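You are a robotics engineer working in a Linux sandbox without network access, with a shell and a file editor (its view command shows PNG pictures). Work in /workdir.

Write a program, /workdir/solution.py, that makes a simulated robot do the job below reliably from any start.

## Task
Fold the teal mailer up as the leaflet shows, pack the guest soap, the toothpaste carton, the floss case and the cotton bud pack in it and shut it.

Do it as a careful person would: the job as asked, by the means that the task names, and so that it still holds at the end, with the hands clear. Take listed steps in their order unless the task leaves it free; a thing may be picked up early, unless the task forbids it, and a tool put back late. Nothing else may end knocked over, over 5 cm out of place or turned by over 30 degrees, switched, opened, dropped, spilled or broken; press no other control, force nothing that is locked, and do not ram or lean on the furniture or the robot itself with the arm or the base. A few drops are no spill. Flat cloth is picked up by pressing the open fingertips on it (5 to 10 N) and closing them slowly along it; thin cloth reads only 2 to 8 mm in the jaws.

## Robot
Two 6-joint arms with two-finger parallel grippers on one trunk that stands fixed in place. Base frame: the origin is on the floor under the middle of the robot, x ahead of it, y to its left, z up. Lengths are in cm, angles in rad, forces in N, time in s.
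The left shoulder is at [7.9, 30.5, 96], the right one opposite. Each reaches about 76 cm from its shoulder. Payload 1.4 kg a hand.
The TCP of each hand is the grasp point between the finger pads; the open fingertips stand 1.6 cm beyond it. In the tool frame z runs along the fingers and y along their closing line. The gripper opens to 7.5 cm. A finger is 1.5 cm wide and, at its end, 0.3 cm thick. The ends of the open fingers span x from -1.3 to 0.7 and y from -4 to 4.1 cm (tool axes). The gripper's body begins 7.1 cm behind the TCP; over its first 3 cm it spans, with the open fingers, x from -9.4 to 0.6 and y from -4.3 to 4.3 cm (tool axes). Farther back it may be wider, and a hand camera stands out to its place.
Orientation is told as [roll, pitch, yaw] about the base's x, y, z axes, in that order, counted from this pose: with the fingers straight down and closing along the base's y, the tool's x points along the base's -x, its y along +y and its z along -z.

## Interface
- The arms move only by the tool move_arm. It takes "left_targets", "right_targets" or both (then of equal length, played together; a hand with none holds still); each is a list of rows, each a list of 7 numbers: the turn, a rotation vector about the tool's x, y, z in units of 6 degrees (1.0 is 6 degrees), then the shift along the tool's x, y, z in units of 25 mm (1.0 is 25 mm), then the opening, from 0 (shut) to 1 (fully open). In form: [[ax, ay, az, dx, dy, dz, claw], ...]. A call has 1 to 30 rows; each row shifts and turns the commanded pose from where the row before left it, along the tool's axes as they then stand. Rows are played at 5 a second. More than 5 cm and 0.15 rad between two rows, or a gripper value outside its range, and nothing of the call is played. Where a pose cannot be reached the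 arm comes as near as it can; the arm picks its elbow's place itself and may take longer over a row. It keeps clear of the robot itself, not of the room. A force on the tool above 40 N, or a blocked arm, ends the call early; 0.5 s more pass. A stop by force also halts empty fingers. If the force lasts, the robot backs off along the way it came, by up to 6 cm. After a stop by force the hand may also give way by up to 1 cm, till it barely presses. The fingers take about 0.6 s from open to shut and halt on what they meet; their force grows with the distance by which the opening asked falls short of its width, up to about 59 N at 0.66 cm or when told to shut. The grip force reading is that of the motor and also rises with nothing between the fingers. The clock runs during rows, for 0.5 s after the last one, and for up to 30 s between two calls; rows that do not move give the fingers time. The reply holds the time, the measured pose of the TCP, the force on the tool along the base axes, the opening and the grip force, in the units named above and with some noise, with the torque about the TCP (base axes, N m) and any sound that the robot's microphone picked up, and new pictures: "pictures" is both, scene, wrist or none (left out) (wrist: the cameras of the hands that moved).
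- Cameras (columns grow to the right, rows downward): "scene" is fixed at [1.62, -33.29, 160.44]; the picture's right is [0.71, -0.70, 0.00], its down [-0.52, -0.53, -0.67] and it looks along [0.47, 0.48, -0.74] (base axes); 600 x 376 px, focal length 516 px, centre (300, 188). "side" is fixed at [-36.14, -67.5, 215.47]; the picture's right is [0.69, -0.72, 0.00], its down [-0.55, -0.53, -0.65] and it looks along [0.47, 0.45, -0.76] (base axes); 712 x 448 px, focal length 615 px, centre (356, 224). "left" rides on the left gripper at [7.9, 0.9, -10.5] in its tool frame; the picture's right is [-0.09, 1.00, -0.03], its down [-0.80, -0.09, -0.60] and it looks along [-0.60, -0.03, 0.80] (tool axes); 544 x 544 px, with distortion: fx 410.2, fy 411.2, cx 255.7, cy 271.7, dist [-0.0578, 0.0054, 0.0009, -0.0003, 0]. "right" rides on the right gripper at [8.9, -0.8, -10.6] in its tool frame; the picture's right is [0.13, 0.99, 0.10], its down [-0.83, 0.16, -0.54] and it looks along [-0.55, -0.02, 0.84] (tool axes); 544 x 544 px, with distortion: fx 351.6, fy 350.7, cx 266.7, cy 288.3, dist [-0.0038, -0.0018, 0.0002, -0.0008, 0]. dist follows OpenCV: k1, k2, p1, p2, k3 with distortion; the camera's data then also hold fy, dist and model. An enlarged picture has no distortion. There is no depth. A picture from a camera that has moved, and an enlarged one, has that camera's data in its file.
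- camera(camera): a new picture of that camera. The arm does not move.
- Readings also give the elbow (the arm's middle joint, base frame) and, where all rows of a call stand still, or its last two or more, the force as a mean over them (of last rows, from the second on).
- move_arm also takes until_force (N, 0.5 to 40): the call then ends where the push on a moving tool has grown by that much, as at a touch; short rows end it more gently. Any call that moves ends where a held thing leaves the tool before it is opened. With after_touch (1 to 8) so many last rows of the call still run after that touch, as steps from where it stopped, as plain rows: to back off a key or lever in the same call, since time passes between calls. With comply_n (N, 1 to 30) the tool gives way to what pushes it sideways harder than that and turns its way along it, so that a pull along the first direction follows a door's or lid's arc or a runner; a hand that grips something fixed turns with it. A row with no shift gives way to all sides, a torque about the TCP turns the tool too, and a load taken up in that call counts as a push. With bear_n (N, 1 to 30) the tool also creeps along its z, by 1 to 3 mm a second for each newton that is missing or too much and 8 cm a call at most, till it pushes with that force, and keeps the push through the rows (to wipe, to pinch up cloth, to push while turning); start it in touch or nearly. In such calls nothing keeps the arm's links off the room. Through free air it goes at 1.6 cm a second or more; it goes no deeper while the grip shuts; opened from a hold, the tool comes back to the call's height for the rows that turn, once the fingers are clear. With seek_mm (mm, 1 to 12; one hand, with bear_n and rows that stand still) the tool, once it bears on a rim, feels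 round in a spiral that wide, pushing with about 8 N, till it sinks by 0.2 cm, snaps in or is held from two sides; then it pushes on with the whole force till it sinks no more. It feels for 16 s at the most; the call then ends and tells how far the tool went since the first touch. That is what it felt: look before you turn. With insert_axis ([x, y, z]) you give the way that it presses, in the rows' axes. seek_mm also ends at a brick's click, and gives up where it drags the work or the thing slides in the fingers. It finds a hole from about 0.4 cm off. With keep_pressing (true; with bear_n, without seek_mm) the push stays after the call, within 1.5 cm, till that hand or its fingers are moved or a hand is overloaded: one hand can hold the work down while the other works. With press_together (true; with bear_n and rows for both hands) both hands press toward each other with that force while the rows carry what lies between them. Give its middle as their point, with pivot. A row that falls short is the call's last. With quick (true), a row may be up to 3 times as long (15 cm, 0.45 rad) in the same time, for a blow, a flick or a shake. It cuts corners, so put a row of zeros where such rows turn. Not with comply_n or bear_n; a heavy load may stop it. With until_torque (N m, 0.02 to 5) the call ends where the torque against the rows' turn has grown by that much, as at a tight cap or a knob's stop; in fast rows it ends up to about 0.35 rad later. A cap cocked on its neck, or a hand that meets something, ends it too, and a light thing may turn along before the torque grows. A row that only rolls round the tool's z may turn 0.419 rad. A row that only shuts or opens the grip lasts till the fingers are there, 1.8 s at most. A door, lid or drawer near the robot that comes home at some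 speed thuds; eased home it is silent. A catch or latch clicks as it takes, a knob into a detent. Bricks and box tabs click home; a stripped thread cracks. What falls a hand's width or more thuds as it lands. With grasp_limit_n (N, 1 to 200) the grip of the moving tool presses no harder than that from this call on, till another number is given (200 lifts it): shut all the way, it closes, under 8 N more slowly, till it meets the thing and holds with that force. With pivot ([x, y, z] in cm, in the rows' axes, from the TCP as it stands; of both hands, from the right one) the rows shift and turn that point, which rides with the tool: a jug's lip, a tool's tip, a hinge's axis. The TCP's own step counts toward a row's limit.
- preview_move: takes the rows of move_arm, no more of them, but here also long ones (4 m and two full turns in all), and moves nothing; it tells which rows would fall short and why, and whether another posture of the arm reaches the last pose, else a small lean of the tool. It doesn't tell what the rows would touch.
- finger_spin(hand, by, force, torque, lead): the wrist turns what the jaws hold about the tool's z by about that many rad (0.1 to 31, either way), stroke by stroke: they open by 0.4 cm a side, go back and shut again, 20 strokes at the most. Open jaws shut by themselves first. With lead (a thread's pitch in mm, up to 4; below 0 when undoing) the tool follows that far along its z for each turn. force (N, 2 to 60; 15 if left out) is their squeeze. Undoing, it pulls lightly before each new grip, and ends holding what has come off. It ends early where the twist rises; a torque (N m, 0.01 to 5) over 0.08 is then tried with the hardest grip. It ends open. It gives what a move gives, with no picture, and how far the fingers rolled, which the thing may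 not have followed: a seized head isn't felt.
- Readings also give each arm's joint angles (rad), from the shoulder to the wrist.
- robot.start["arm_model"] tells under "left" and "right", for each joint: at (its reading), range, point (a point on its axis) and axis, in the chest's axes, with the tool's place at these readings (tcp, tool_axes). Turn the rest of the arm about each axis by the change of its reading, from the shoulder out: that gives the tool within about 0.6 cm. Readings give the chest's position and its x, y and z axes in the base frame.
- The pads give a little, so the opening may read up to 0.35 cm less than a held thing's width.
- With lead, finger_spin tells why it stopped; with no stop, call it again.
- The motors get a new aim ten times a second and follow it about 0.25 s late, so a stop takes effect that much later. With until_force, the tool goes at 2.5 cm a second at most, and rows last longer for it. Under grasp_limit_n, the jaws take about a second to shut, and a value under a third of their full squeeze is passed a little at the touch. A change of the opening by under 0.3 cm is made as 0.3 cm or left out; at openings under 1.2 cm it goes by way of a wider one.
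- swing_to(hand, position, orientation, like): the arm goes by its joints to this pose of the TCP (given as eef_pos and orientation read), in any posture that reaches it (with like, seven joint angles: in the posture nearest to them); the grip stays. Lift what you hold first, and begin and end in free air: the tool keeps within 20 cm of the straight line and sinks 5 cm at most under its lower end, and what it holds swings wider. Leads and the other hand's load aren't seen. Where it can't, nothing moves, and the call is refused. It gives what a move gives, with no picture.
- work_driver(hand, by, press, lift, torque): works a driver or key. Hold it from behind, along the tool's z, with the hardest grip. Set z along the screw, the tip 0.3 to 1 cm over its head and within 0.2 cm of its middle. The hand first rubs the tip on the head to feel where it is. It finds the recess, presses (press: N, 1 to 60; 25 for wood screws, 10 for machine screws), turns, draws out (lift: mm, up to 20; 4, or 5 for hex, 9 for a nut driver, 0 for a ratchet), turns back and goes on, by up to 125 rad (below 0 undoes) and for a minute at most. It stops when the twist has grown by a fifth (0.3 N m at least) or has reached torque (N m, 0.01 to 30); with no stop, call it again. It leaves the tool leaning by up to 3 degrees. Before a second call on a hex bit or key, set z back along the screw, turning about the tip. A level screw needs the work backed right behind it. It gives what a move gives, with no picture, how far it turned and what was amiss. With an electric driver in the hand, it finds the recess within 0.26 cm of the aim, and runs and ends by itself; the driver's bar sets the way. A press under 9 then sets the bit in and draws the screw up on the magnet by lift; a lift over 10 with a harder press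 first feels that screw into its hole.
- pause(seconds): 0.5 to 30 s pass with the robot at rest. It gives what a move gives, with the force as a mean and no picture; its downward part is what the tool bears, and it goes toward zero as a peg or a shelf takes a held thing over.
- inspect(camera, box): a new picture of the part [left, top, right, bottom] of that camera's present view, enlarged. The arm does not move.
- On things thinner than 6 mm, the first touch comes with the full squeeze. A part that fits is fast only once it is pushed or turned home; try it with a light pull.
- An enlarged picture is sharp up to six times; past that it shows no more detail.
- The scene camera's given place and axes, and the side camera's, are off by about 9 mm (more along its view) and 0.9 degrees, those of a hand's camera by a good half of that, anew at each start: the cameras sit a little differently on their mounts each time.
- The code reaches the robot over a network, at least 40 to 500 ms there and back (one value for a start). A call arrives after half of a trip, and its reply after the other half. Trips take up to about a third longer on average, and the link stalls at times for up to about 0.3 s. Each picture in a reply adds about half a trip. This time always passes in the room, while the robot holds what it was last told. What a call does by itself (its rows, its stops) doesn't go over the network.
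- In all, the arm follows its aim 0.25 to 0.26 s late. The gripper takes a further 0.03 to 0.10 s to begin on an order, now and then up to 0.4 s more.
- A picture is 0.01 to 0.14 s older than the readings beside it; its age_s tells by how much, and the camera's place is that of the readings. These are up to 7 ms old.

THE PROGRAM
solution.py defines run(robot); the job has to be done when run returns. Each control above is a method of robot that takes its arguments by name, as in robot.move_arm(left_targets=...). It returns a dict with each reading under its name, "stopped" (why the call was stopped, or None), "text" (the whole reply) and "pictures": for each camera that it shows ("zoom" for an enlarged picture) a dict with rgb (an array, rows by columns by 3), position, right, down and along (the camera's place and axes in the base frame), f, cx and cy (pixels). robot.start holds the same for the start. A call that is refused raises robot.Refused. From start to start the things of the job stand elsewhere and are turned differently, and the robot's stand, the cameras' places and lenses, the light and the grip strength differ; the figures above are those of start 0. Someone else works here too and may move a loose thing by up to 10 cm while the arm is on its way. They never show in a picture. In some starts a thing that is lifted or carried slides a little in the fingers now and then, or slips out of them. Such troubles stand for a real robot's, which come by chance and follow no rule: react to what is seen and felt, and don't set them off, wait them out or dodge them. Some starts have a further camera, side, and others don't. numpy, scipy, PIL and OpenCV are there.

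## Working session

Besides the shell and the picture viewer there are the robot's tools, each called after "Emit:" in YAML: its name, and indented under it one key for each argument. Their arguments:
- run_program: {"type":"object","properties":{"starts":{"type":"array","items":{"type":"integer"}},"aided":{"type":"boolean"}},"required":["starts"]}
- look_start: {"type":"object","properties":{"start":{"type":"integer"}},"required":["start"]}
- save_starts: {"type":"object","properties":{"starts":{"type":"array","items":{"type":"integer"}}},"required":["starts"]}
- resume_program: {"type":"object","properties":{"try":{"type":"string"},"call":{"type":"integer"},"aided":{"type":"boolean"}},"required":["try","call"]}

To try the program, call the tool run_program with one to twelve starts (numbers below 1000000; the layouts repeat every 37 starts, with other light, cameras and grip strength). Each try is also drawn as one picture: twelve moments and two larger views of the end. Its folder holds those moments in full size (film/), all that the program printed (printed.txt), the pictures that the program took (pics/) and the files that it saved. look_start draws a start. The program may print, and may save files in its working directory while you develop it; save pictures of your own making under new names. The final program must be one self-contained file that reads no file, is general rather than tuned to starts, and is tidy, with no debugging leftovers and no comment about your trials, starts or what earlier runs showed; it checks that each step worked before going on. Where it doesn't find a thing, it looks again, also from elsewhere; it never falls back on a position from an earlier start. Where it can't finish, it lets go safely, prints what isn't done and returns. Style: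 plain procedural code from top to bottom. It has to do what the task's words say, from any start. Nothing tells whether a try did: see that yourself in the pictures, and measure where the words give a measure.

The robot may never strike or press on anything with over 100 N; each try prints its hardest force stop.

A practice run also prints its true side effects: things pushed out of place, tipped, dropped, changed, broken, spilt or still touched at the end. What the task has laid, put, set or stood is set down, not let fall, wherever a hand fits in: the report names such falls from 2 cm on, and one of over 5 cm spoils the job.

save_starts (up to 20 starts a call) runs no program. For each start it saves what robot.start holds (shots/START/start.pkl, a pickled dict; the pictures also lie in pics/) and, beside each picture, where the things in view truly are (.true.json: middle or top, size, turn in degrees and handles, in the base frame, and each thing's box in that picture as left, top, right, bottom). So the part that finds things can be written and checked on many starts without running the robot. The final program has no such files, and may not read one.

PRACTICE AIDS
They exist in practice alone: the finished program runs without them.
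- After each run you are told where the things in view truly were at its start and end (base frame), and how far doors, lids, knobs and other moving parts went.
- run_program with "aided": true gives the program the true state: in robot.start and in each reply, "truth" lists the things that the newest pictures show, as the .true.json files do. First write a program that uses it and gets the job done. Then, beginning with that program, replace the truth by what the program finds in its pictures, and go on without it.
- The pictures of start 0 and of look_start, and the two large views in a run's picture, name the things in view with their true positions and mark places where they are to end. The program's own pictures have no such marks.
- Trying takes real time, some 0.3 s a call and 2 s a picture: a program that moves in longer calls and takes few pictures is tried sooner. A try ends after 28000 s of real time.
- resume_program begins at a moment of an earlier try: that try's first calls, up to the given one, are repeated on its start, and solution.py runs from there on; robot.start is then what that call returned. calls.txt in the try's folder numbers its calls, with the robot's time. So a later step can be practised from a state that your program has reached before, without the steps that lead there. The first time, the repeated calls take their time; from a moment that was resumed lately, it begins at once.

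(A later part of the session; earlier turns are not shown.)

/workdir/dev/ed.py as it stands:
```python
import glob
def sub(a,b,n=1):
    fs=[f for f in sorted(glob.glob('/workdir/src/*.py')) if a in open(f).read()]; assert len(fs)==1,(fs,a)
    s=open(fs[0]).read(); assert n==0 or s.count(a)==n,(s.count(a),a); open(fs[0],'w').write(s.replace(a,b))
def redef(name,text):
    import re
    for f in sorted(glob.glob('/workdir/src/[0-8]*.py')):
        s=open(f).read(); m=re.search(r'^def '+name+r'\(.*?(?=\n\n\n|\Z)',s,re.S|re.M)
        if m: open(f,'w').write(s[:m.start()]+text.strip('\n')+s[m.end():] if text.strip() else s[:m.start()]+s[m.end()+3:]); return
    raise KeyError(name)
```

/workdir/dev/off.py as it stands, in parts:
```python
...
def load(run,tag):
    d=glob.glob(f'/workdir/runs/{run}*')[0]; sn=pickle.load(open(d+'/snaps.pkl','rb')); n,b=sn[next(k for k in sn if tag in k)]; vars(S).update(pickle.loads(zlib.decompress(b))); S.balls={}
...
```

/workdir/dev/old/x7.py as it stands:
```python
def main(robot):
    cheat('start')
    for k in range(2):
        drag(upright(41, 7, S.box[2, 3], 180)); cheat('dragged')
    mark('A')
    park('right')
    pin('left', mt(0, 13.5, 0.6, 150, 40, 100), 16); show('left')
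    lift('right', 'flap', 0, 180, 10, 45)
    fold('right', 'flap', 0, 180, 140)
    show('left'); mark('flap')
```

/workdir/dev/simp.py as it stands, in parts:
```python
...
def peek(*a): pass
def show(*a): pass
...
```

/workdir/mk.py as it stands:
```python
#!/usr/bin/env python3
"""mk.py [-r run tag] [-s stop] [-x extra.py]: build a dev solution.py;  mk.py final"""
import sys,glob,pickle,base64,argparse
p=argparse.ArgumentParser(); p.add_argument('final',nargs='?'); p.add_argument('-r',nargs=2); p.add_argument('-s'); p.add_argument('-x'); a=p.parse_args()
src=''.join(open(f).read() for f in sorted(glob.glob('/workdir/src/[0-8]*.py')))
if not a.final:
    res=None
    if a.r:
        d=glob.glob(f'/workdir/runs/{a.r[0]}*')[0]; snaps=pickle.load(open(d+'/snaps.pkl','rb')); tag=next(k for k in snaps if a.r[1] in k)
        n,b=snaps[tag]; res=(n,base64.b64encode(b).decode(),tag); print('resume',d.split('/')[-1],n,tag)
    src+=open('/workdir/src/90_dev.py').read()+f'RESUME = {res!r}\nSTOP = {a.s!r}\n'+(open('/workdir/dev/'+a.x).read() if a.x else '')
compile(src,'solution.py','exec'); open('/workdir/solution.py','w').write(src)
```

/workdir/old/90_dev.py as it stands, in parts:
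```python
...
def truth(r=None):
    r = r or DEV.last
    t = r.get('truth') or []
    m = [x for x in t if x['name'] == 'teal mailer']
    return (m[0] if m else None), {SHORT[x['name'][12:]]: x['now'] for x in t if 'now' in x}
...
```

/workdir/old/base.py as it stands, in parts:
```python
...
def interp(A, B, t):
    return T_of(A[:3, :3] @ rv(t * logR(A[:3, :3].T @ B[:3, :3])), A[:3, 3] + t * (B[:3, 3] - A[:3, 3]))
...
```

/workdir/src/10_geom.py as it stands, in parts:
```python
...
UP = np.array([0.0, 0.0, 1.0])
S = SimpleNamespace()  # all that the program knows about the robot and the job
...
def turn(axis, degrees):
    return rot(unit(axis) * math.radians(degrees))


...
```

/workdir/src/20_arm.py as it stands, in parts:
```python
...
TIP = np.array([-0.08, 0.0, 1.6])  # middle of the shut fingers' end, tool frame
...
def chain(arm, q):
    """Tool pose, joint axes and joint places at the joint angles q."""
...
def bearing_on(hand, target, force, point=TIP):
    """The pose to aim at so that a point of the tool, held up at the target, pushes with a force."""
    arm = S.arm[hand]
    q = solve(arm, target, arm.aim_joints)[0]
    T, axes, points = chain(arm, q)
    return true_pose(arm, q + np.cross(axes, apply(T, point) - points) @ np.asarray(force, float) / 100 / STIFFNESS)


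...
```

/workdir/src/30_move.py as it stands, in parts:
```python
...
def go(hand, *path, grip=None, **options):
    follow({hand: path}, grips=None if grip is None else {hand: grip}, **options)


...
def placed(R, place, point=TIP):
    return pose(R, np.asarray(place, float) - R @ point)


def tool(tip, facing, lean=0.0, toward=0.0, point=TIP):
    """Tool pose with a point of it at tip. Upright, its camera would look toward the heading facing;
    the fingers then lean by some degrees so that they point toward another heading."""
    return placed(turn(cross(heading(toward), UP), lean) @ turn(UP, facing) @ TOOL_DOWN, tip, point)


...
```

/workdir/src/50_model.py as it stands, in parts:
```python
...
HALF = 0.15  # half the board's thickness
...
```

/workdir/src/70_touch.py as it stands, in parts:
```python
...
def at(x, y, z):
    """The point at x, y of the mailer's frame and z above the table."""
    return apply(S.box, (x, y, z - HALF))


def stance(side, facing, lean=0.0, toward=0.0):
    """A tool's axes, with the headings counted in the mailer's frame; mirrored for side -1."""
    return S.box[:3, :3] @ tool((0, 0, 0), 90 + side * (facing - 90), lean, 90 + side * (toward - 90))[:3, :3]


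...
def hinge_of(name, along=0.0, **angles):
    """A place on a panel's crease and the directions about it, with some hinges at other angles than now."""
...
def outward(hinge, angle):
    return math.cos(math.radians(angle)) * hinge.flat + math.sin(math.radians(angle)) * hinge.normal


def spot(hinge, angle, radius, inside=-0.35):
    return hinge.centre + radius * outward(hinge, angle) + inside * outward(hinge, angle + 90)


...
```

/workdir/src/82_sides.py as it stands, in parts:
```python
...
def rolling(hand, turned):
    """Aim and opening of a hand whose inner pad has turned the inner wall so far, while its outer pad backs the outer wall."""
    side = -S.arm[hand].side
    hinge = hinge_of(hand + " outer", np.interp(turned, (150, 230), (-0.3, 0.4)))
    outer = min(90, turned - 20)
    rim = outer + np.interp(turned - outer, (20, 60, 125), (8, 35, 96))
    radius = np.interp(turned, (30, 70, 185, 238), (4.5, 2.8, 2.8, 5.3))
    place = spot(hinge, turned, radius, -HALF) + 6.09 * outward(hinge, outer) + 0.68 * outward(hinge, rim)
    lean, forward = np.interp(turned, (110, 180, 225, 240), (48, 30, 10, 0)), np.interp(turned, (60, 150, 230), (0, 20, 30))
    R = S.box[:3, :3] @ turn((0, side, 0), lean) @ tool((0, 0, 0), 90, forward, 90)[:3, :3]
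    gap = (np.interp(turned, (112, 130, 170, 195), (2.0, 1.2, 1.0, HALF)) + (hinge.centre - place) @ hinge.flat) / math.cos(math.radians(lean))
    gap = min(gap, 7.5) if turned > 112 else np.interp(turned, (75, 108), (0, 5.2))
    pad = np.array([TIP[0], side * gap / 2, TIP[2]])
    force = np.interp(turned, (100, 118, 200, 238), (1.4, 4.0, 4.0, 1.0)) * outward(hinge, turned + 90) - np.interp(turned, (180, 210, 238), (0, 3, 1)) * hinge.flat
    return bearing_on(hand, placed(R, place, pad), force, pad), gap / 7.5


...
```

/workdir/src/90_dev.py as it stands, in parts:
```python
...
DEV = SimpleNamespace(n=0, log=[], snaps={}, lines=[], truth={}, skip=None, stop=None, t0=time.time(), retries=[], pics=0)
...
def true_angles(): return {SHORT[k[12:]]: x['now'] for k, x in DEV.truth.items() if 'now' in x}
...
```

```bash
cd /workdir && python3 - <<'E'
exec(open('/workdir/dev/ed.py').read())
sub('''    return bearing_on(hand, placed(R, place, pad), force, pad), gap / 7.5''','''    force += np.interp(turned, (80, 115, 200, 225), (0, 2.5, 2.5, 0)) * outward(hinge, turned)  # a pull toward the free edge bends the rim first
    return bearing_on(hand, placed(R, place, pad), force, pad), gap / 7.5''')
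E
cat > dev/x5.py <<'E'
def ta(h):
    a = true_angles(); return '(' + ' '.join(f"{a.get(h+k, 999):.0f}" for k in (' outer',' rim',' inner')) + ')'
@wrapped
def play(real, tracks, **o):
    by = [f.name for f in traceback.extract_stack()]
    if 'roll_over' in by and 'slip_under' not in by and 'reach' not in by and len(tracks) == 1 and FINE:
        (h, t), = tracks.items(); k = 18 if len(t) > 35 else 0; real({h: t[:k]}, **o)
        for i in range(k, len(t), FINE):
            real({h: t[i:i+FINE]}, **o); show(h, f"[{DEV.n}] {ta(h)}")
        return
    try: real(tracks, **o)
    finally:
        if 'squeeze_wall' in by or 'roll_over' in by:
            for h in tracks: show(h, f"[{DEV.n}] G {S.reply[h+'_gripper_force']} {ta(h)}")
FINE = 0
E
./mk.py -r 095_start80 'lock the right side#1' -s 'pack the' -x x5.py
```

```text
resume 095_start80 487 lock the right side#1
```

Emit:
resume_program:
  try: "095_start80"
  call: 487
  aided: true

```text
start 80: the program ran to its end; ended at 1264 s after 81 calls; force stops 1, the hardest at 40 N; side effects: none; picture: runs/096_start80/film.png
truly, at the start (base frame, cm): teal mailer middle [44.5, 4.7, 73.3], turned -155.0 degrees; guest soap middle [64.9, -36.7, 74.2], turned 57.0 degrees; teal mailer inside top [44.7, 4.3, 73.5], turned -155.0 degrees; toothpaste carton middle [60.5, 33.5, 74.2], turned -46.0 degrees; floss case middle [32.0, 24.9, 74.0], turned -123.0 degrees; cotton bud pack middle [34.7, -20.1, 74.1], turned 63.0 degrees; teal mailer right front ear middle [29.4, 7.4, 73.3], turned to -0.0 degrees (shut 90.0, open 0.0); teal mailer front wall middle [40.8, 12.8, 73.3], turned to 0.0 degrees (shut 90.0, open 0.0); teal mailer right outer wall middle [32.4, -0.9, 73.3], turned to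 -0.0 degrees (shut 90.0, open 0.0); teal mailer right wall top middle [29.3, -2.4, 73.3], turned to -0.0 degrees (shut 90.0, open 0.0); teal mailer right inner wall middle [26.3, -3.8, 73.3], turned to -0.0 degrees (shut 90.0, open 0.0); teal mailer right back ear middle [36.8, -8.6, 73.3], turned to 0.0 degrees (shut 90.0, open 0.0); teal mailer right lid wing middle [41.6, -16.3, 73.3], turned to 0.0 degrees (shut 90.0, open 0.0); teal mailer left front ear middle [52.3, 18.0, 73.3], turned to -0.0 degrees (shut 90.0, open 0.0); teal mailer back wall middle [48.3, -3.4, 73.3], turned to -0.0 degrees (shut 90.0, open 0.0); teal mailer left outer wall middle [56.7, 10.4, 73.3], turned to -0.0 degrees (shut 90.0, open 0.0)
truly, at the end (base frame, cm): teal mailer middle [43.9, 5.6, 73.3], turned -76.0 degrees; guest soap middle [36.2, -50.8, 74.2], turned -179.0 degrees; teal mailer inside top [44.3, 5.7, 73.5], turned -76.0 degrees; toothpaste carton middle [55.9, 40.2, 74.2], turned 0.0 degrees; floss case middle [42.3, 40.3, 74.0], turned -90.0 degrees; cotton bud pack middle [42.0, -40.7, 74.1], turned 0.0 degrees
truly, parts that move: teal mailer right front ear turns from 90 (shut) to 0 (open) degrees: -0 at the start, -27.9 to 172 on the way, 95.5 at the end; teal mailer front wall turns from 90 (shut) to 0 (open) degrees: 0 at the start, 0 to 146.9 on the way, 88.3 at the end; teal mailer right outer wall turns from 90 (shut) to 0 (open) degrees: -0 at the start, -0 to 90.7 on the way, 90.5 at the end; teal mailer right wall top turns from 90 (shut) to 0 (open) degrees: -0 at the start, -0 to 30.1 on the way, 14.1 at the end; teal mailer right inner wall turns from 90 (shut) to 0 (open) degrees: -0 at the start, -0 to 75.8 on the way, 46.7 at the end; teal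 mailer right back ear turns from 90 (shut) to 0 (open) degrees: 0 at the start, -29.6 to 170.9 on the way, 93.7 at the end; teal mailer right lid wing turns from 90 (shut) to 0 (open) degrees: 0 at the start, 0 to 0.1 on the way, 0.1 at the end; teal mailer left front ear turns from 90 (shut) to 0 (open) degrees: -0 at the start, -27.9 to 171.9 on the way, 89.5 at the end
Not finished: could not lock the right side: the fingers do not go down beside the wall. The steps after that are not done either.
calls 568 pics 17 real 1026 retries ['lock the right side', 'lock the right side', 'lock the right side']
```

```bash
cd /workdir; cut -c1-220 runs/096_start80/log.txt | head -60; cat /tmp/tv2.txt | grep . | cut -c1-130
```

```text
   look[488-490] risisc q0.54 at 43.0,0.9,-82 moved -0.0,-0.0,0 err -0.0,-0.2,1 Rinner=26/21
== lock the right side#1: call 490 t=1056.8
   [491] G 40.1 (0 4 21) r tip [25.31 -0.13  4.25] lag [-0.12  0.17  0.5 ] F [1.08 3.59 0.  ] w 0.0
   [492] G 40.9 (0 4 21) r tip [24.01 -0.19  2.66] lag [0.06 0.12 0.24] F [0.21 1.59 0.8 ] w 0.0
   [493] G 40.2 (0 5 22) r tip [21.26 -0.41  1.36] lag [ 0.32 -0.11 -0.06] F [ 1.67 -0.32 -0.9 ] w 0.0
  !! 495 stopped in row 15 (right hand): the force on the tool passed its limit at 40 N (the readings are from after the stop); the commanded pose is now the measured one []
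   [495] G 0.7 (90 29 65) r tip [8.12 0.8  7.05] lag [0. 0. 0.] F [0.03 0.2  1.9 ] w 3.81
  FAILED 495 Failed('the fingers do not go down beside the wall') ['roll_side:2085', 'roll_over:2052']
   look[505-506] sisc q0.58 at 42.2,3.7,-85 moved -2.9,-0.5,-3 err -0.1,0.3,0 lid=-18 flap=67 RfrontE=95 RbackE=90 Router=49 Rrim=35 Rinner=12
== lock the right side#2: call 506 t=1098.6
   look[510-511] sisc q0.54 at 42.0,3.9,-86 moved -0.2,-0.1,-1 err 0.0,0.2,0 Rinner=13
   [512] G 39.9 (50 13 35) r tip [21.39 -0.56  6.74] lag [ 0.23 -0.26  0.1 ] F [-0.35 -3.28  0.9 ] w 0.0
   [513] G 40.3 (50 13 35) r tip [19.9  -0.16  5.65] lag [0.26 0.14 0.31] F [-0.02 -0.3   1.  ] w 0.0
   [515] G 1.0 (91 30 74) r tip [8.53 0.69 6.46] lag [-0.17  0.48  4.98] F [  3.64 -12.71  24.5 ] w 3.59
  FAILED 515 Failed('the fingers do not go down beside the wall') ['roll_side:2085', 'roll_over:2052']
   look[523-524] sisc q0.57 at 42.7,4.4,-82 moved -0.5,0.7,3 err 0.1,0.2,1 lid=-18 flap=67 RfrontE=98 RbackE=92 Router=51 Rrim=20 Rinner=33
== lock the right side#3: call 524 t=1149.5
   look[528-529] sisc q0.55 at 42.5,4.6,-83 moved -0.2,-0.1,-1 err 0.0,0.1,0 
   [530] G 40.7 (51 14 41) r tip [21.37 -0.55  6.78] lag [ 0.23 -0.25  0.11] F [-0.49 -3.97 -0.5 ] w 0.0
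   [531] G 40.6 (51 14 41) r tip [20.   -0.17  5.58] lag [0.37 0.13 0.22] F [0.62 0.13 1.3 ] w 0.0
   [533] G 1.5 (91 29 75) r tip [8.42 0.82 6.5 ] lag [-0.28  0.62  5.03] F [  2.66 -11.92  23.7 ] w 3.67
  FAILED 533 Failed('the fingers do not go down beside the wall') ['roll_side:2085', 'roll_over:2052']
   look[541-542] sisc q0.56 at 43.1,5.2,-79 moved -0.6,0.6,4 err 0.1,0.2,1 lid=-18 flap=67 RfrontE=115 RbackE=95 Router=51 Rrim=11 Rinner=46
== lock the right side#4: call 542 t=1200.6
   look[546-547] sisc q0.54 at 43.0,5.3,-80 moved -0.1,-0.1,-0 err 0.0,0.1,0 RfrontE=104/96 Rrim=11
   [548] G 34.7 (51 14 43) r tip [21.33 -0.43  6.89] lag [ 0.21 -0.13  0.2 ] F [-1.64 -3.97  0.5 ] w 0.0
   [549] G 35.4 (51 14 43) r tip [19.93 -0.19  5.62] lag [0.32 0.11 0.23] F [0.7  0.48 0.2 ] w 0.0
   [551] G 0.6 (91 28 76) r tip [8.45 0.79 6.51] lag [-0.24  0.6   5.05] F [  2.32 -10.08  21.3 ] w 3.65
  FAILED 551 Failed('the fingers do not go down beside the wall') ['roll_side:2085', 'roll_over:2052']
   look[559-560] sisc q0.57 at 43.7,6.0,-76 moved -0.6,0.7,4 err 0.0,0.2,-0 lid=-18 flap=67 RfrontE=111 RbackE=106 Router=52 Rrim=4 Rinner=53
082_start10 741 tuck_flap riscsi q0.40 flap=86(86)/98
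082_start12 694 press_lid risisc q0.55 Rwing=78(78)/94
082_start15 354 fold_ear scrisi q0.52 front=100(100)/87
082_start15 750 tuck_flap risc q0.50 flap=85(85)/96
082_start15 763 press_lid riscsi q0.52 Rwing=76(76)/95
082_start18 695 tuck_flap ri q0.45 flap=86(86)/95
082_start38 683 tuck_flap risisc q0.51 flap=87(87)/94
082_start38 696 press_lid riscsi q0.52 Rwing=74(74)/94
082_start41 672 fold_wing lesisc q0.33 
082_start6 257 swing_lid_up riscsi q0.51 back=44(59)/45
082_start7 708 tuck_flap riscsi q0.45 flap=87(87)/94
082_start7 721 press_lid risisc q0.51 Rwing=75(75)/94
082_start8 328 turn_box lescsi q0.48 front=104(104)/86
082_start8 333 fold_ear sisc q0.52 front=101(101)/86
082_start8 341 fold_ear risc q0.49 front=105(104)/86
082_start8 350 fold_ear risisc q0.47 front=93(94)/79
082_start8 358 fold_ear sisc q0.59 RfrontE=101(101)/86
082_start8 367 fold_ear siscle q0.59 RfrontE=101(101)/86
082_start8 376 fold_ear siscle q0.58 RfrontE=101(101)/86
082_start8 398 lift_side siscle q0.59 RfrontE=101(101)/85
082_start8 408 roll_side scsile q0.59 RfrontE=101(101)/85
082_start8 418 roll_side lesisc q0.58 RfrontE=101(101)/85
082_start8 437 roll_side scsile q0.54 RfrontE=101(101)/85
082_start8 674 tuck_flap risisc q0.38 flap=85(85)/94
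082_start8 687 press_lid risisc q0.40 Rwing=74(74)/94 Router=98(98)/90
083_start39 738 tuck_flap risisc q0.46 flap=85(85)/99
083_start40 706 tuck_flap risi q0.48 flap=86(86)/94
083_start40 719 press_lid riscsi q0.56 Rwing=76(76)/93
083_start42 337 fold_ear scsi q0.52 front=99(99)/87
083_start42 345 fold_ear risi q0.53 front=96(96)/87
083_start42 353 fold_ear risi q0.46 RfrontE=108(96)/94 front=96(86)/77
083_start42 361 fold_ear sisc q0.47 front=94(89)/77
083_start42 368 fold_ear le q0.47 front=89(89)/77
083_start42 671 tuck_flap risc q0.38 flap=86(86)/95
083_start43 351 fold_ear scsi q0.47 front=96(96)/86
083_start43 359 fold_ear risc q0.45 front=99(100)/86
083_start43 368 fold_ear riscsi q0.31 front=100(99)/73
083_start43 376 fold_ear scsi q0.49 RfrontE=111(111)/93 front=99(99)/73
083_start43 384 fold_ear lesi q0.53 RfrontE=110(110)/93 front=100(100)/73
083_start43 392 fold_ear lesi q0.58 RfrontE=107(107)/93
083_start43 412 lift_side silesc q0.55 RfrontE=105(105)/93
083_start48 665 fold_wing lele q0.16 Lwing=78(78)/1 lid=-36(-36)/3
083_start48 755 tuck_flap ri q0.46 flap=86(86)/95
083_start48 768 press_lid risisc q0.54 Rwing=76(76)/94
083_start50 369 fold_ear risisc q0.39 front=81(83)/71
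083_start50 377 fold_ear scsi q0.55 front=83(83)/71
083_start50 385 fold_ear sile q0.56 front=82(82)/71
083_start50 705 press_lid riscsi q0.53 Rwing=91(87)/94
083_start51 746 tuck_flap risi q0.50 Lwing=83(83)/94
083_start52 726 tuck_flap risisc q0.47 flap=85(85)/94
083_start53 372 fold_ear risi q0.42 front=75(81)/72
083_start53 688 tuck_flap risc q0.48 flap=87(87)/94
083_start54 731 tuck_flap risi q0.43 flap=87(86)/94
087_start44 699 tuck_flap risi q0.51 flap=86(86)/93
087_start49 692 press_lid riscsi q0.55 Rwing=76(76)/95
087_start55 631 crease_lid scrisi q0.46 Lwing=86(86)/95
087_start55 662 tuck_flap ri q0.39 Lwing=86(86)/95 lid=90(90)/82 flap=86(86)/97
087_start75 369 fold_ear sc q0.55 lid=-10(-13)/-17
087_start79 714 tuck_flap risi q0.46 flap=86(86)/95
087_start83 383 fold_ear riscsi q0.46 RfrontE=75(94)/94
087_start83 713 tuck_flap risi q0.44 flap=85(85)/93
087_start90 705 press_lid risisc q0.56 Rwing=74(74)/94
```

```bash
cd /workdir && cat > dev/x6.py <<'E'
def rolling(hand, turned):
    side = -S.arm[hand].side
    hinge = hinge_of(hand + " outer", np.interp(turned, (150, 230), (-0.3, 0.4)))
    outer = min(90, turned - 20)
    rim = outer + np.interp(turned - outer, (20, 60, 125), (8, 35, 96))
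    radius = np.interp(turned, *RADIUS)
    place = spot(hinge, turned, radius, -HALF) + 6.09 * outward(hinge, outer) + 0.68 * outward(hinge, rim)
    lean, forward = np.interp(turned, (110, 180, 225, 240), (48, 30, 10, 0)), np.interp(turned, (60, 150, 230), (0, 20, 30))
    R = S.box[:3, :3] @ turn((0, side, 0), lean) @ tool((0, 0, 0), 90, forward, 90)[:3, :3]
    gap = (np.interp(turned, *GAP) + (hinge.centre - place) @ hinge.flat) / math.cos(math.radians(lean))
    gap = min(gap, 7.5) if turned > 112 else np.interp(turned, (75, 108), (0, 5.2))
    pad = np.array([TIP[0], side * gap / 2, TIP[2]])
    force = np.interp(turned, (100, 118, 200, 238), (1.4, 4.0, 4.0, 1.0)) * outward(hinge, turned + 90) - np.interp(turned, (180, 210, 238), (0, 3, 1)) * hinge.flat
    force += np.interp(turned, *PULL) * outward(hinge, turned)
    return bearing_on(hand, placed(R, place, pad), force, pad), gap / 7.5
def squeeze_wall(hand): raise Stop
RADIUS = (30, 70, 185, 238), (4.5, 2.8, 2.8, 5.3)
GAP = (112, 130, 170, 195), (2.0, 1.2, 1.0, HALF)
PULL = (80, 115, 200, 225), (0, 0, 0, 0)
FINE = 3
E
cat dev/x5.py dev/x6.py > dev/x7.py; ./mk.py -r 095_start80 'lock the right side#1' -s 'pack the' -x x7.py
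```

```text
resume 095_start80 487 lock the right side#1
```

Emit:
resume_program:
  try: "095_start80"
  call: 487
  aided: true

```text
start 80: the program ran to its end; ended at 1084 s after 16 calls; force stops 0; side effects: kit box is still touched; kit box right side is still touched; kit box right inner is still touched; picture: runs/097_start80/film.png
truly, at the start (base frame, cm): teal mailer middle [44.5, 4.7, 73.3], turned -155.0 degrees; guest soap middle [64.9, -36.7, 74.2], turned 57.0 degrees; teal mailer inside top [44.7, 4.3, 73.5], turned -155.0 degrees; toothpaste carton middle [60.5, 33.5, 74.2], turned -46.0 degrees; floss case middle [32.0, 24.9, 74.0], turned -123.0 degrees; cotton bud pack middle [34.7, -20.1, 74.1], turned 63.0 degrees; teal mailer right front ear middle [29.4, 7.4, 73.3], turned to -0.0 degrees (shut 90.0, open 0.0); teal mailer front wall middle [40.8, 12.8, 73.3], turned to 0.0 degrees (shut 90.0, open 0.0); teal mailer right outer wall middle [32.4, -0.9, 73.3], turned to -0.0 degrees (shut 90.0, open 0.0); teal mailer right wall top middle [29.3, -2.4, 73.3], turned to -0.0 degrees (shut 90.0, open 0.0); teal mailer right inner wall middle [26.3, -3.8, 73.3], turned to -0.0 degrees (shut 90.0, open 0.0); teal mailer right back ear middle [36.8, -8.6, 73.3], turned to 0.0 degrees (shut 90.0, open 0.0); teal mailer right lid wing middle [41.6, -16.3, 73.3], turned to 0.0 degrees (shut 90.0, open 0.0); teal mailer left front ear middle [52.3, 18.0, 73.3], turned to -0.0 degrees (shut 90.0, open 0.0); teal mailer back wall middle [48.3, -3.4, 73.3], turned to -0.0 degrees (shut 90.0, open 0.0); teal mailer left outer wall middle [56.7, 10.4, 73.3], turned to -0.0 degrees (shut 90.0, open 0.0)
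truly, at the end (base frame, cm): teal mailer middle [43.3, 0.8, 73.3], turned -83.0 degrees; guest soap middle [36.2, -50.8, 74.2], turned -179.0 degrees; teal mailer inside top [43.7, 0.9, 73.5], turned -83.0 degrees; toothpaste carton middle [55.9, 40.2, 74.2], turned 0.0 degrees; floss case middle [42.3, 40.3, 74.0], turned -90.0 degrees; cotton bud pack middle [42.0, -40.7, 74.1], turned 0.0 degrees; teal mailer right inner wall middle [44.4, -7.7, 77.6], turned to 134.5 degrees (shut 90.0, open 0.0); teal mailer right outer wall middle [44.6, -9.4, 76.4], turned to 89.4 degrees (shut 90.0, open 0.0); teal mailer right front ear middle [41.2, -9.5, 76.3], turned to 89.5 degrees (shut 90.0, open 0.0); teal mailer right wall top middle [44.6, -9.4, 79.8], turned to 13.0 degrees (shut 90.0, open 0.0); teal mailer right back ear middle [47.9, -8.7, 76.3], turned to 89.5 degrees (shut 90.0, open 0.0); teal mailer left inner wall middle [42.1, 10.4, 76.4], turned to 87.4 degrees (shut 90.0, open 0.0); teal mailer left outer wall middle [42.0, 11.1, 76.4], turned to 89.5 degrees (shut 90.0, open 0.0); teal mailer left front ear middle [38.7, 10.4, 76.3], turned to 89.5 degrees (shut 90.0, open 0.0); teal mailer left wall top middle [42.1, 10.8, 79.4], turned to 91.9 degrees (shut 90.0, open 0.0); teal mailer front wall middle [37.4, 0.1, 76.4], turned to 88.2 degrees (shut 90.0, open 0.0)
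truly, parts that move: teal mailer right front ear turns from 90 (shut) to 0 (open) degrees: -0 at the start, -0 to 92.7 on the way, 89.5 at the end; teal mailer front wall turns from 90 (shut) to 0 (open) degrees: 0 at the start, 0 to 88.2 on the way, 88.2 at the end; teal mailer right outer wall turns from 90 (shut) to 0 (open) degrees: -0 at the start, -0 to 90.5 on the way, 89.4 at the end; teal mailer right wall top turns from 90 (shut) to 0 (open) degrees: -0 at the start, -0 to 18.4 on the way, 13 at the end; teal mailer right inner wall turns from 90 (shut) to 0 (open) degrees: -0 at the start, -0 to 134.5 on the way, 134.5 at the end; teal mailer right back ear turns from 90 (shut) to 0 (open) degrees: 0 at the start, 0 to 92.1 on the way, 89.5 at the end; teal mailer right lid wing turns from 90 (shut) to 0 (open) degrees: 0 at the start, 0 to 0 on the way, 0 at the end; teal mailer left front ear turns from 90 (shut) to 0 (open) degrees: -0 at the start, -0 to 89.5 on the way, 89.5 at the end
calls 503 pics 3 real 33 retries []
```

```bash
cd /workdir && cut -c1-150 runs/097_start80/log.txt | head -40
```

```text
   look[488-490] risisc q0.54 at 43.0,0.9,-82 moved -0.0,-0.0,0 err -0.0,-0.2,1 Rinner=26/21
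== lock the right side#1: call 490 t=1056.8
   [491] G 40.6 (0 4 21) r tip [25.22 -0.31  4.1 ] lag [-0.21 -0.01  0.33] F [-0.72 -0.11  1.4 ] w 0.0
   [492] G 40.5 (0 4 21) r tip [24.04 -0.17  2.7 ] lag [0.1  0.13 0.28] F [ 0.15 -0.42  0.1 ] w 0.0
   [493] G 40.0 (0 5 22) r tip [21.25 -0.43  1.31] lag [ 0.3  -0.13 -0.12] F [ 0.89 -0.12  1.1 ] w 0.0
   [495] (71 12 35) r tip [12.2  -0.27  8.58] lag [0.24 0.2  0.33] F [2.31 2.21 0.4 ] w 3.92
   [496] (81 12 36) r tip [10.49 -0.3   8.22] lag [0.16 0.5  0.52] F [1.42 0.82 0.8 ] w 4.81
   [497] (90 13 37) r tip [ 9.23 -0.43  7.94] lag [-0.1   0.76  1.01] F [0.76 1.92 0.8 ] w 4.42
   [498] (90 18 51) r tip [ 8.89 -0.42  6.99] lag [-0.61  1.09  1.69] F [ 0.01 -0.71  3.  ] w 4.84
   [499] (88 18 90) r tip [ 9.13 -0.49  5.19] lag [-0.74  1.08  1.36] F [-0.17  1.74  2.8 ] w 4.77
   [500] (90 17 106) r tip [ 8.4  -0.61  4.18] lag [-0.5   0.82  1.28] F [ 0.67 -0.29  1.5 ] w 4.48
   [501] (90 16 123) r tip [ 8.37 -0.25  2.9 ] lag [-0.01  0.05  0.82] F [ 0.83 -0.61  0.2 ] w 4.2
   [502] (89 14 132) r tip [8.56 0.04 2.23] lag [-0.03 -0.07  0.61] F [-0.15  1.13  0.1 ] w 3.82
   [503] (89 13 134) r tip [8.6  0.13 2.02] lag [-0.08 -0.06  0.55] F [ 0.68 -0.19 -0.2 ] w 3.59
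```

```bash
cd /workdir && cat dev/x5.py dev/x6.py > dev/x7.py; cat >> dev/x7.py <<'E'
RADIUS = (30, 70, 150, 185, 238), (4.5, 2.0, 2.0, 2.6, 5.3)
GAP = (112, 130, 170, 197), (2.5, 2.0, 1.8, HALF)
PULL = (115, 140, 200, 225), (0, 2.5, 2.5, 0)
E
./mk.py -r 095_start80 'lock the right side#1' -s 'pack the' -x x7.py
```

```text
resume 095_start80 487 lock the right side#1
```

Emit:
resume_program:
  try: "095_start80"
  call: 487
  aided: true

```text
start 80: the program ran to its end; ended at 1084 s after 16 calls; force stops 0; side effects: kit box is still touched; kit box right inner is still touched; picture: runs/098_start80/film.png
truly, at the start (base frame, cm): teal mailer middle [44.5, 4.7, 73.3], turned -155.0 degrees; guest soap middle [64.9, -36.7, 74.2], turned 57.0 degrees; teal mailer inside top [44.7, 4.3, 73.5], turned -155.0 degrees; toothpaste carton middle [60.5, 33.5, 74.2], turned -46.0 degrees; floss case middle [32.0, 24.9, 74.0], turned -123.0 degrees; cotton bud pack middle [34.7, -20.1, 74.1], turned 63.0 degrees; teal mailer right front ear middle [29.4, 7.4, 73.3], turned to -0.0 degrees (shut 90.0, open 0.0); teal mailer front wall middle [40.8, 12.8, 73.3], turned to 0.0 degrees (shut 90.0, open 0.0); teal mailer right outer wall middle [32.4, -0.9, 73.3], turned to -0.0 degrees (shut 90.0, open 0.0); teal mailer right wall top middle [29.3, -2.4, 73.3], turned to -0.0 degrees (shut 90.0, open 0.0); teal mailer right inner wall middle [26.3, -3.8, 73.3], turned to -0.0 degrees (shut 90.0, open 0.0); teal mailer right back ear middle [36.8, -8.6, 73.3], turned to 0.0 degrees (shut 90.0, open 0.0); teal mailer right lid wing middle [41.6, -16.3, 73.3], turned to 0.0 degrees (shut 90.0, open 0.0); teal mailer left front ear middle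 [52.3, 18.0, 73.3], turned to -0.0 degrees (shut 90.0, open 0.0); teal mailer back wall middle [48.3, -3.4, 73.3], turned to -0.0 degrees (shut 90.0, open 0.0); teal mailer left outer wall middle [56.7, 10.4, 73.3], turned to -0.0 degrees (shut 90.0, open 0.0)
truly, at the end (base frame, cm): teal mailer middle [43.3, 0.9, 73.3], turned -83.0 degrees; guest soap middle [36.2, -50.8, 74.2], turned -179.0 degrees; teal mailer inside top [43.7, 0.9, 73.5], turned -83.0 degrees; toothpaste carton middle [55.9, 40.2, 74.2], turned 0.0 degrees; floss case middle [42.3, 40.3, 74.0], turned -90.0 degrees; cotton bud pack middle [42.0, -40.7, 74.1], turned 0.0 degrees; teal mailer right inner wall middle [44.3, -7.3, 76.8], turned to 51.9 degrees (shut 90.0, open 0.0); teal mailer right outer wall middle [44.6, -9.5, 76.4], turned to 88.8 degrees (shut 90.0, open 0.0); teal mailer right front ear middle [41.2, -9.5, 76.3], turned to 90.2 degrees (shut 90.0, open 0.0); teal mailer right wall top middle [44.6, -9.2, 79.4], turned to 97.9 degrees (shut 90.0, open 0.0); teal mailer right back ear middle [47.9, -8.6, 76.4], turned to 90.2 degrees (shut 90.0, open 0.0); teal mailer left inner wall middle [42.1, 10.4, 76.4], turned to 87.4 degrees (shut 90.0, open 0.0); teal mailer left outer wall middle [42.0, 11.1, 76.4], turned to 89.5 degrees (shut 90.0, open 0.0); teal mailer left front ear middle [38.7, 10.4, 76.3], turned to 89.5 degrees (shut 90.0, open 0.0); teal mailer left wall top middle [42.1, 10.8, 79.4], turned to 91.9 degrees (shut 90.0, open 0.0); teal mailer front wall middle [37.4, 0.1, 76.4], turned to 88.2 degrees (shut 90.0, open 0.0)
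truly, parts that move: teal mailer right front ear turns from 90 (shut) to 0 (open) degrees: -0 at the start, -0 to 92.7 on the way, 90.2 at the end; teal mailer front wall turns from 90 (shut) to 0 (open) degrees: 0 at the start, 0 to 88.2 on the way, 88.2 at the end; teal mailer right outer wall turns from 90 (shut) to 0 (open) degrees: -0 at the start, -0 to 90.5 on the way, 88.8 at the end; teal mailer right wall top turns from 90 (shut) to 0 (open) degrees: -0 at the start, -0 to 97.9 on the way, 97.9 at the end; teal mailer right inner wall turns from 90 (shut) to 0 (open) degrees: -0 at the start, -0 to 51.9 on the way, 51.9 at the end; teal mailer right back ear turns from 90 (shut) to 0 (open) degrees: 0 at the start, 0 to 92.1 on the way, 90.2 at the end; teal mailer right lid wing turns from 90 (shut) to 0 (open) degrees: 0 at the start, 0 to 0 on the way, 0 at the end; teal mailer left front ear turns from 90 (shut) to 0 (open) degrees: -0 at the start, -0 to 89.5 on the way, 89.5 at the end
calls 503 pics 3 real 34 retries []
```

```bash
cd /workdir && cut -c1-150 runs/098_start80/log.txt | tail -n +6
```

```text
   [495] (80 10 31) r tip [11.72 -0.32  7.67] lag [0.13 0.26 0.46] F [2.24 0.91 0.4 ] w 4.51
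   [496] (89 10 31) r tip [10.29 -0.34  7.46] lag [0.05 0.58 0.59] F [1.36 1.13 0.9 ] w 4.73
   [497] (90 16 40) r tip [ 9.71 -0.38  7.22] lag [0.66 0.74 0.43] F [ 3.61  3.66 -0.2 ] w 4.71
   [498] (90 31 46) r tip [ 9.41 -0.44  6.35] lag [0.3  1.02 1.07] F [1.77 1.18 2.  ] w 5.43
   [499] (90 56 48) r tip [ 8.45 -0.56  5.25] lag [-0.38  1.18  1.34] F [-0.61  1.49  1.5 ] w 4.64
   [500] (88 81 47) r tip [ 8.29 -0.6   3.79] lag [0.57 0.73 1.  ] F [ 1.76 -0.44  2.  ] w 4.46
   [501] (90 88 48) r tip [ 8.31 -0.43  3.13] lag [0.11 0.14 0.88] F [0.13 0.19 2.9 ] w 4.19
   [502] (89 97 48) r tip [ 8.45 -0.09  2.43] lag [-0.05 -0.11  0.64] F [ 0.94 -2.04  1.5 ] w 3.9
   [503] (89 98 52) r tip [8.58 0.21 2.05] lag [-0.11  0.02  0.58] F [-0.08 -0.59  1.4 ] w 3.73
```

```bash
cd /workdir && python3 - <<'E'
exec(open('/workdir/dev/ed.py').read())
sub("np.interp(turned, (80, 115, 200, 225), (0, 2.5, 2.5, 0))","np.interp(turned, (115, 140, 200, 225), (0, 2.5, 2.5, 0))")
sub("np.interp(turned, (30, 70, 185, 238), (4.5, 2.8, 2.8, 5.3))","np.interp(turned, (30, 70, 150, 185, 238), (4.5, 2.1, 2.1, 2.6, 5.3))")
sub("np.interp(turned, (112, 130, 170, 195), (2.0, 1.2, 1.0, HALF))","np.interp(turned, (112, 130, 170, 197), (2.5, 2.0, 1.8, HALF))")
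E
cat dev/x5.py > dev/x7.py; echo "FINE = 3" >> dev/x7.py; ./mk.py -r 095_start80 'lock the right side#2' -s 'lock the right side#2' -x x7.py
```

```text
resume 095_start80 534 lock the right side#2
```

```bash
cd /workdir && for f in runs/*/log.txt runs/*/printed.txt; do grep -o "in row [0-9]* ([a-z]* hand): the force on the tool passed its limit at [0-9]* N" $f 2>/dev/null | sort -u | awk -v f=$f '{if ($(NF-1)>50) print f, $3, $4, $(NF-1)}'; done; ls runs/095_start76 runs/095_start76/film; sed -n 448p runs/095_start76/calls.txt
```

```text
runs/073_start7/log.txt 22 (right 68
runs/095_start76/log.txt 5 (right 167
runs/057_start12/printed.txt 3 (right 74
runs/095_start76:
calls.txt
film
film.png
log.pkl
log.txt
pics
printed.txt
snaps.pkl
solution.py

runs/095_start76/film:
00_0s.png
01_61s.png
02_93s.png
03_147s.png
04_236s.png
05_331s.png
06_512s.png
07_675s.png
08_836s.png
09_1035s.png
10_1211s.png
11_1454s.png
448 896.5 s move_arm
```

```bash
cd /workdir && grep -B5 -A3 "at 74 N" runs/057_start12/printed.txt | cut -c1-220 | head -30; grep -B3 -A2 "at 68 N" runs/073_start7/log.txt | cut -c1-330 | head -8; python3 - <<'E'
exec(open('/workdir/dev/off.py').read())
L=pickle.load(open('/workdir/runs/095_start76/log.pkl','rb'))
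for e in L[444:449]:
    print(e['n'],e['last']['time_s'],[(x['name'][12:],x['centre'],x.get('now')) for x in e['reply']['truth'] if any(k in x['name'] for k in('right front','right outer','right inner','lid','front wall'))])
E
```

```text
[215] C ([41.1, 0.0, 73.6], -91.0, 0) 
== C: call 215 t=428.9
[219] pinned ([41.1, 0.0, 73.6], -91.0, 0) 
[226] back ([41.1, 0.0, 73.6], -91.0, 0) back=80.6 RbackE=82.7
[227]  ([41.1, 0.0, 73.6], -91.0, 0) 
  !! 229 stopped in row 3 (right hand): the force on the tool passed its limit at 74 N (the readings are from after the stop); the commanded pose is now the measured one []
Traceback (most recent call last):
  File "solution.py", line 1215, in run
    main(robot)
--
  File "solution.py", line 289, in follow
    play({hand: track + track[-1:] * rest for hand, track in tracks.items()}, **options)
    ~~~~^^^^^^^^^^^^^^^^^^^^^^^^^^^^^^^^^^^^^^^^^^^^^^^^^^^^^^^^^^^^^^^^^^^^^^^^^^^^^^^^
  File "solution.py", line 262, in play
    raise Failed("a move was cut short: " + trouble)
<run_path>.Failed: a move was cut short: stopped in row 3 (right hand): the force on the tool passed its limit at 74 N (the readings are from after the stop); the commanded pose is now the measured one

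== lay the flat mailer straight#1: call 79 t=157.4
   look[85-88] lesisc q0.60 at 43.0,9.9,125 moved -1.0,-0.7,-3 err 0.1,-0.3,-0 
== lay the flat mailer straight#2: call 89 t=183.5
  !! 92 stopped in row 22 (right hand): the force on the tool passed its limit at 68 N (the readings are from after the stop); the commanded pose is now the measured one []
  FAILED 92 Failed('a move was cut short: stopped in row 22 (right hand): the force on the tool passed its limit at 68 N (the readings are from after the stop); the commanded pose is now the measured one') ['push_blank:1679', 'go:299', 'follow:295', 'play:268']
   look[102-103] scsi q0.62 at 44.6,13.8,143 moved 2.2,-3.6,18 err 0.1,-0.2,0 
== lay the flat mailer straight#3: call 103 t=209.4
445 892.0 [('right front ear', [37.5, -10.1, 76.9], 90.2), ('front wall', [34.6, -0.2, 76.8], 86.5), ('right outer wall', [41.0, -13.5, 73.8], 0.1)]
446 893.8 [('right front ear', [37.5, -10.1, 76.9], 90.2), ('front wall', [34.6, -0.2, 76.8], 86.5), ('right outer wall', [41.0, -13.5, 73.8], 0.1)]
447 894.9 [('right front ear', [37.5, -10.1, 76.9], 90.2), ('front wall', [34.6, -0.2, 76.8], 86.5), ('right outer wall', [41.0, -13.5, 73.8], 0.1)]
448 896.5 [('right front ear', [37.6, -11.1, 76.9], 85.3), ('front wall', [34.8, -0.9, 76.8], 86.5), ('right outer wall', [41.1, -14.2, 73.8], 0.4)]
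449 897.2 [('right front ear', [37.6, -11.1, 76.9], 85.3), ('front wall', [34.8, -0.9, 76.8], 86.5), ('right outer wall', [41.1, -14.2, 73.8], 0.4)]
```

```bash
cd /workdir && cat > dev/mksnap.py <<'E'
"""mksnap.py RUN n tag: add a snapshot at any call"""
exec(open('/workdir/dev/off.py').read())
d=glob.glob(f'/workdir/runs/{sys.argv[1]}*')[0]; n=int(sys.argv[2]); L=pickle.load(open(d+'/log.pkl','rb')); sn=pickle.load(open(d+'/snaps.pkl','rb'))
e=[x for x in L if 'state' in x and x['n']<=n][-1]; st=pickle.loads(zlib.decompress(e['state']))
if 'look' in e: st['box'],st['angles']=e['look']['box'],e['look']['angles']
for h,a in st['arm'].items():
    a.aim_joints=L[n-1]['aim'][h]; a.aim=chain(a,a.aim_joints)[0]; a.grip=float(sys.argv[4+(h=='right')])
st['reply']=L[n-1]['last']; sn[sys.argv[3]]=(n,zlib.compress(pickle.dumps(st))); pickle.dump(sn,open(d+'/snaps.pkl','wb'))
E
python3 dev/mksnap.py 095_start76 447 'lock the left side#9' 0 0
cat dev/x5.py > dev/x7.py; cat >> dev/x7.py <<'E'
def resumed():
    hand, side = 'left', -1
    R = stance(side, 90, 30, 90); T = placed(R, at(10.05 * side, 0.4, 1.2))
    try: go(hand, bearing_on(hand, T, -9 * UP), pace=0.7, rest=2)
    finally:
        show('left', ta('left')); show('right', str(DEV.truth['teal mailer']['centre']))
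    raise Stop
E
./mk.py -r 095_start76 'lock the left side#9' -x x7.py
```

```text
resume 095_start76 447 lock the left side#9
```

Emit:
resume_program:
  try: "095_start76"
  call: 447
  aided: true

```text
start 76: the program ran to its end; ended at 896 s after 1 calls; force stops 1, the hardest at 167 N; side effects: kit box left side is still touched; kit box left inner is still touched; picture: runs/099_start76/film.png
truly, at the start (base frame, cm): teal mailer middle [44.3, 0.1, 73.8], turned -86.0 degrees; guest soap middle [57.4, 19.9, 74.6], turned 105.0 degrees; teal mailer inside top [44.7, 0.2, 73.9], turned -86.0 degrees; toothpaste carton middle [43.6, 29.6, 74.6], turned 152.0 degrees; floss case middle [37.9, -30.4, 74.5], turned 31.0 degrees; cotton bud pack middle [35.0, -24.1, 74.5], turned -172.0 degrees; teal mailer left front ear middle [34.6, 12.1, 73.8], turned to -0.0 degrees (shut 90.0, open 0.0); teal mailer front wall middle [35.4, -0.5, 73.8], turned to 0.0 degrees (shut 90.0, open 0.0); teal mailer right front ear middle [36.3, -13.0, 73.8], turned to -0.0 degrees (shut 90.0, open 0.0); teal mailer left outer wall middle [43.3, 13.5, 73.8], turned to -0.0 degrees (shut 90.0, open 0.0); teal mailer left wall top middle [43.1, 16.9, 73.8], turned to 0.0 degrees (shut 90.0, open 0.0); teal mailer right wall top middle [45.4, -16.6, 73.8], turned to 0.0 degrees (shut 90.0, open 0.0); teal mailer right outer wall middle [45.2, -13.2, 73.8], turned to -0.0 degrees (shut 90.0, open 0.0); teal mailer right inner wall middle [45.6, -19.9, 73.8], turned to 0.0 degrees (shut 90.0, open 0.0); teal mailer left inner wall middle [42.9, 20.2, 73.8], turned to 0.0 degrees (shut 90.0, open 0.0); teal mailer left back ear middle [52.2, 13.3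, 73.8], turned to 0.0 degrees (shut 90.0, open 0.0)
truly, at the end (base frame, cm): teal mailer middle [40.9, -0.8, 73.8], turned -89.0 degrees; guest soap middle [54.6, 40.2, 74.6], turned -179.0 degrees; teal mailer inside top [41.3, -0.8, 73.9], turned -89.0 degrees; toothpaste carton middle [41.5, 40.4, 74.6], turned -180.0 degrees; floss case middle [53.8, -40.4, 74.5], turned 1.0 degrees; cotton bud pack middle [41.5, -40.4, 74.5], turned -180.0 degrees; teal mailer left outer wall middle [40.7, 9.5, 76.9], turned to 89.7 degrees (shut 90.0, open 0.0); teal mailer left inner wall middle [40.7, 8.9, 77.0], turned to 100.6 degrees (shut 90.0, open 0.0); teal mailer left front ear middle [37.3, 9.1, 76.9], turned to 89.5 degrees (shut 90.0, open 0.0); teal mailer left wall top middle [40.7, 9.2, 79.9], turned to 79.7 degrees (shut 90.0, open 0.0); teal mailer left back ear middle [44.2, 9.2, 76.9], turned to 89.5 degrees (shut 90.0, open 0.0); teal mailer right front ear middle [37.6, -11.1, 76.9], turned to 85.3 degrees (shut 90.0, open 0.0); teal mailer right back ear middle [44.6, -10.7, 76.9], turned to 91.7 degrees (shut 90.0, open 0.0); teal mailer front wall middle [34.8, -0.9, 76.8], turned to 86.5 degrees (shut 90.0, open 0.0); teal mailer right outer wall middle [41.1, -14.2, 73.8], turned to 0.4 degrees (shut 90.0, open 0.0); teal mailer back wall middle [47.0, -0.7, 76.8], turned to 85.5 degrees (shut 90.0, open 0.0)
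truly, parts that move: teal mailer left front ear turns from 90 (shut) to 0 (open) degrees: -0 at the start, -22.5 to 171.4 on the way, 89.5 at the end; teal mailer front wall turns from 90 (shut) to 0 (open) degrees: 0 at the start, 0 to 144.4 on the way, 86.5 at the end; teal mailer right front ear turns from 90 (shut) to 0 (open) degrees: -0 at the start, -22.5 to 171.9 on the way, 85.3 at the end; teal mailer left outer wall turns from 90 (shut) to 0 (open) degrees: -0 at the start, -0 to 90.5 on the way, 89.7 at the end; teal mailer left wall top turns from 90 (shut) to 0 (open) degrees: 0 at the start, 0 to 98.2 on the way, 79.7 at the end; teal mailer right wall top turns from 90 (shut) to 0 (open) degrees: 0 at the start, 0 to 0.2 on the way, 0.2 at the end; teal mailer right outer wall turns from 90 (shut) to 0 (open) degrees: -0 at the start, -0 to 0.4 on the way, 0.4 at the end; teal mailer right inner wall turns from 90 (shut) to 0 (open) degrees: 0 at the start, 0 to 0 on the way, -0 at the end
^^^
  File "solution.py", line 268, in play
    raise Failed("a move was cut short: " + trouble)
<run_path>.Failed: a move was cut short: stopped in row 5 (right hand): the force on the tool passed its limit at 167 N (the readings are from after the stop); the commanded pose is now the measured one

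calls 448 pics 0 real 658 retries []
```

```bash
cd /workdir && cut -c1-200 runs/099_start76/log.txt | tail -n 12
```

```text
    play({hand: track + track[-1:] * rest for hand, track in tracks.items()}, **options)
    ~~~~^^^^^^^^^^^^^^^^^^^^^^^^^^^^^^^^^^^^^^^^^^^^^^^^^^^^^^^^^^^^^^^^^^^^^^^^^^^^^^^^
  File "solution.py", line 2389, in <lambda>
    return lambda *a, **k: f(g, *a, **k)
                           ~^^^^^^^^^^^^
  File "solution.py", line 2503, in play
    try: real(tracks, **o)
         ~~~~^^^^^^^^^^^^^
  File "solution.py", line 268, in play
    raise Failed("a move was cut short: " + trouble)
<run_path>.Failed: a move was cut short: stopped in row 5 (right hand): the force on the tool passed its limit at 167 N (the readings are from after the stop); the commanded pose is now the measured o
```

```bash
cd /workdir && cat dev/x5.py > dev/x7.py; cat >> dev/x7.py <<'E'
def resumed():
    hand, side = 'left', -1
    R = stance(side, 90, 30, 90); T = placed(R, at(10.05 * side, 0.4, 1.2))
    peek('', 'scene', (-8, 0, 3), 10); peek('', 'right'); peek('', 'left')
    for f in np.arange(1, 13, 1.0):
        try: go(hand, bearing_on(hand, T, -f * UP), pace=0.7)
        except Failed: break
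        finally:
            a = true_angles()
            show('left', f"{f} {[a.get('left '+k) for k in ('outer','rim','inner','front ear','back ear')]} {DEV.truth['teal mailer']['centre']} R{S.reply['right_ft_force']}")
    peek('', 'scene', (-8, 0, 3), 10); peek('', 'right'); peek('', 'left')
    raise Stop
E
./mk.py -r 095_start76 'lock the left side#9' -x x7.py
```

```text
resume 095_start76 447 lock the left side#9
```

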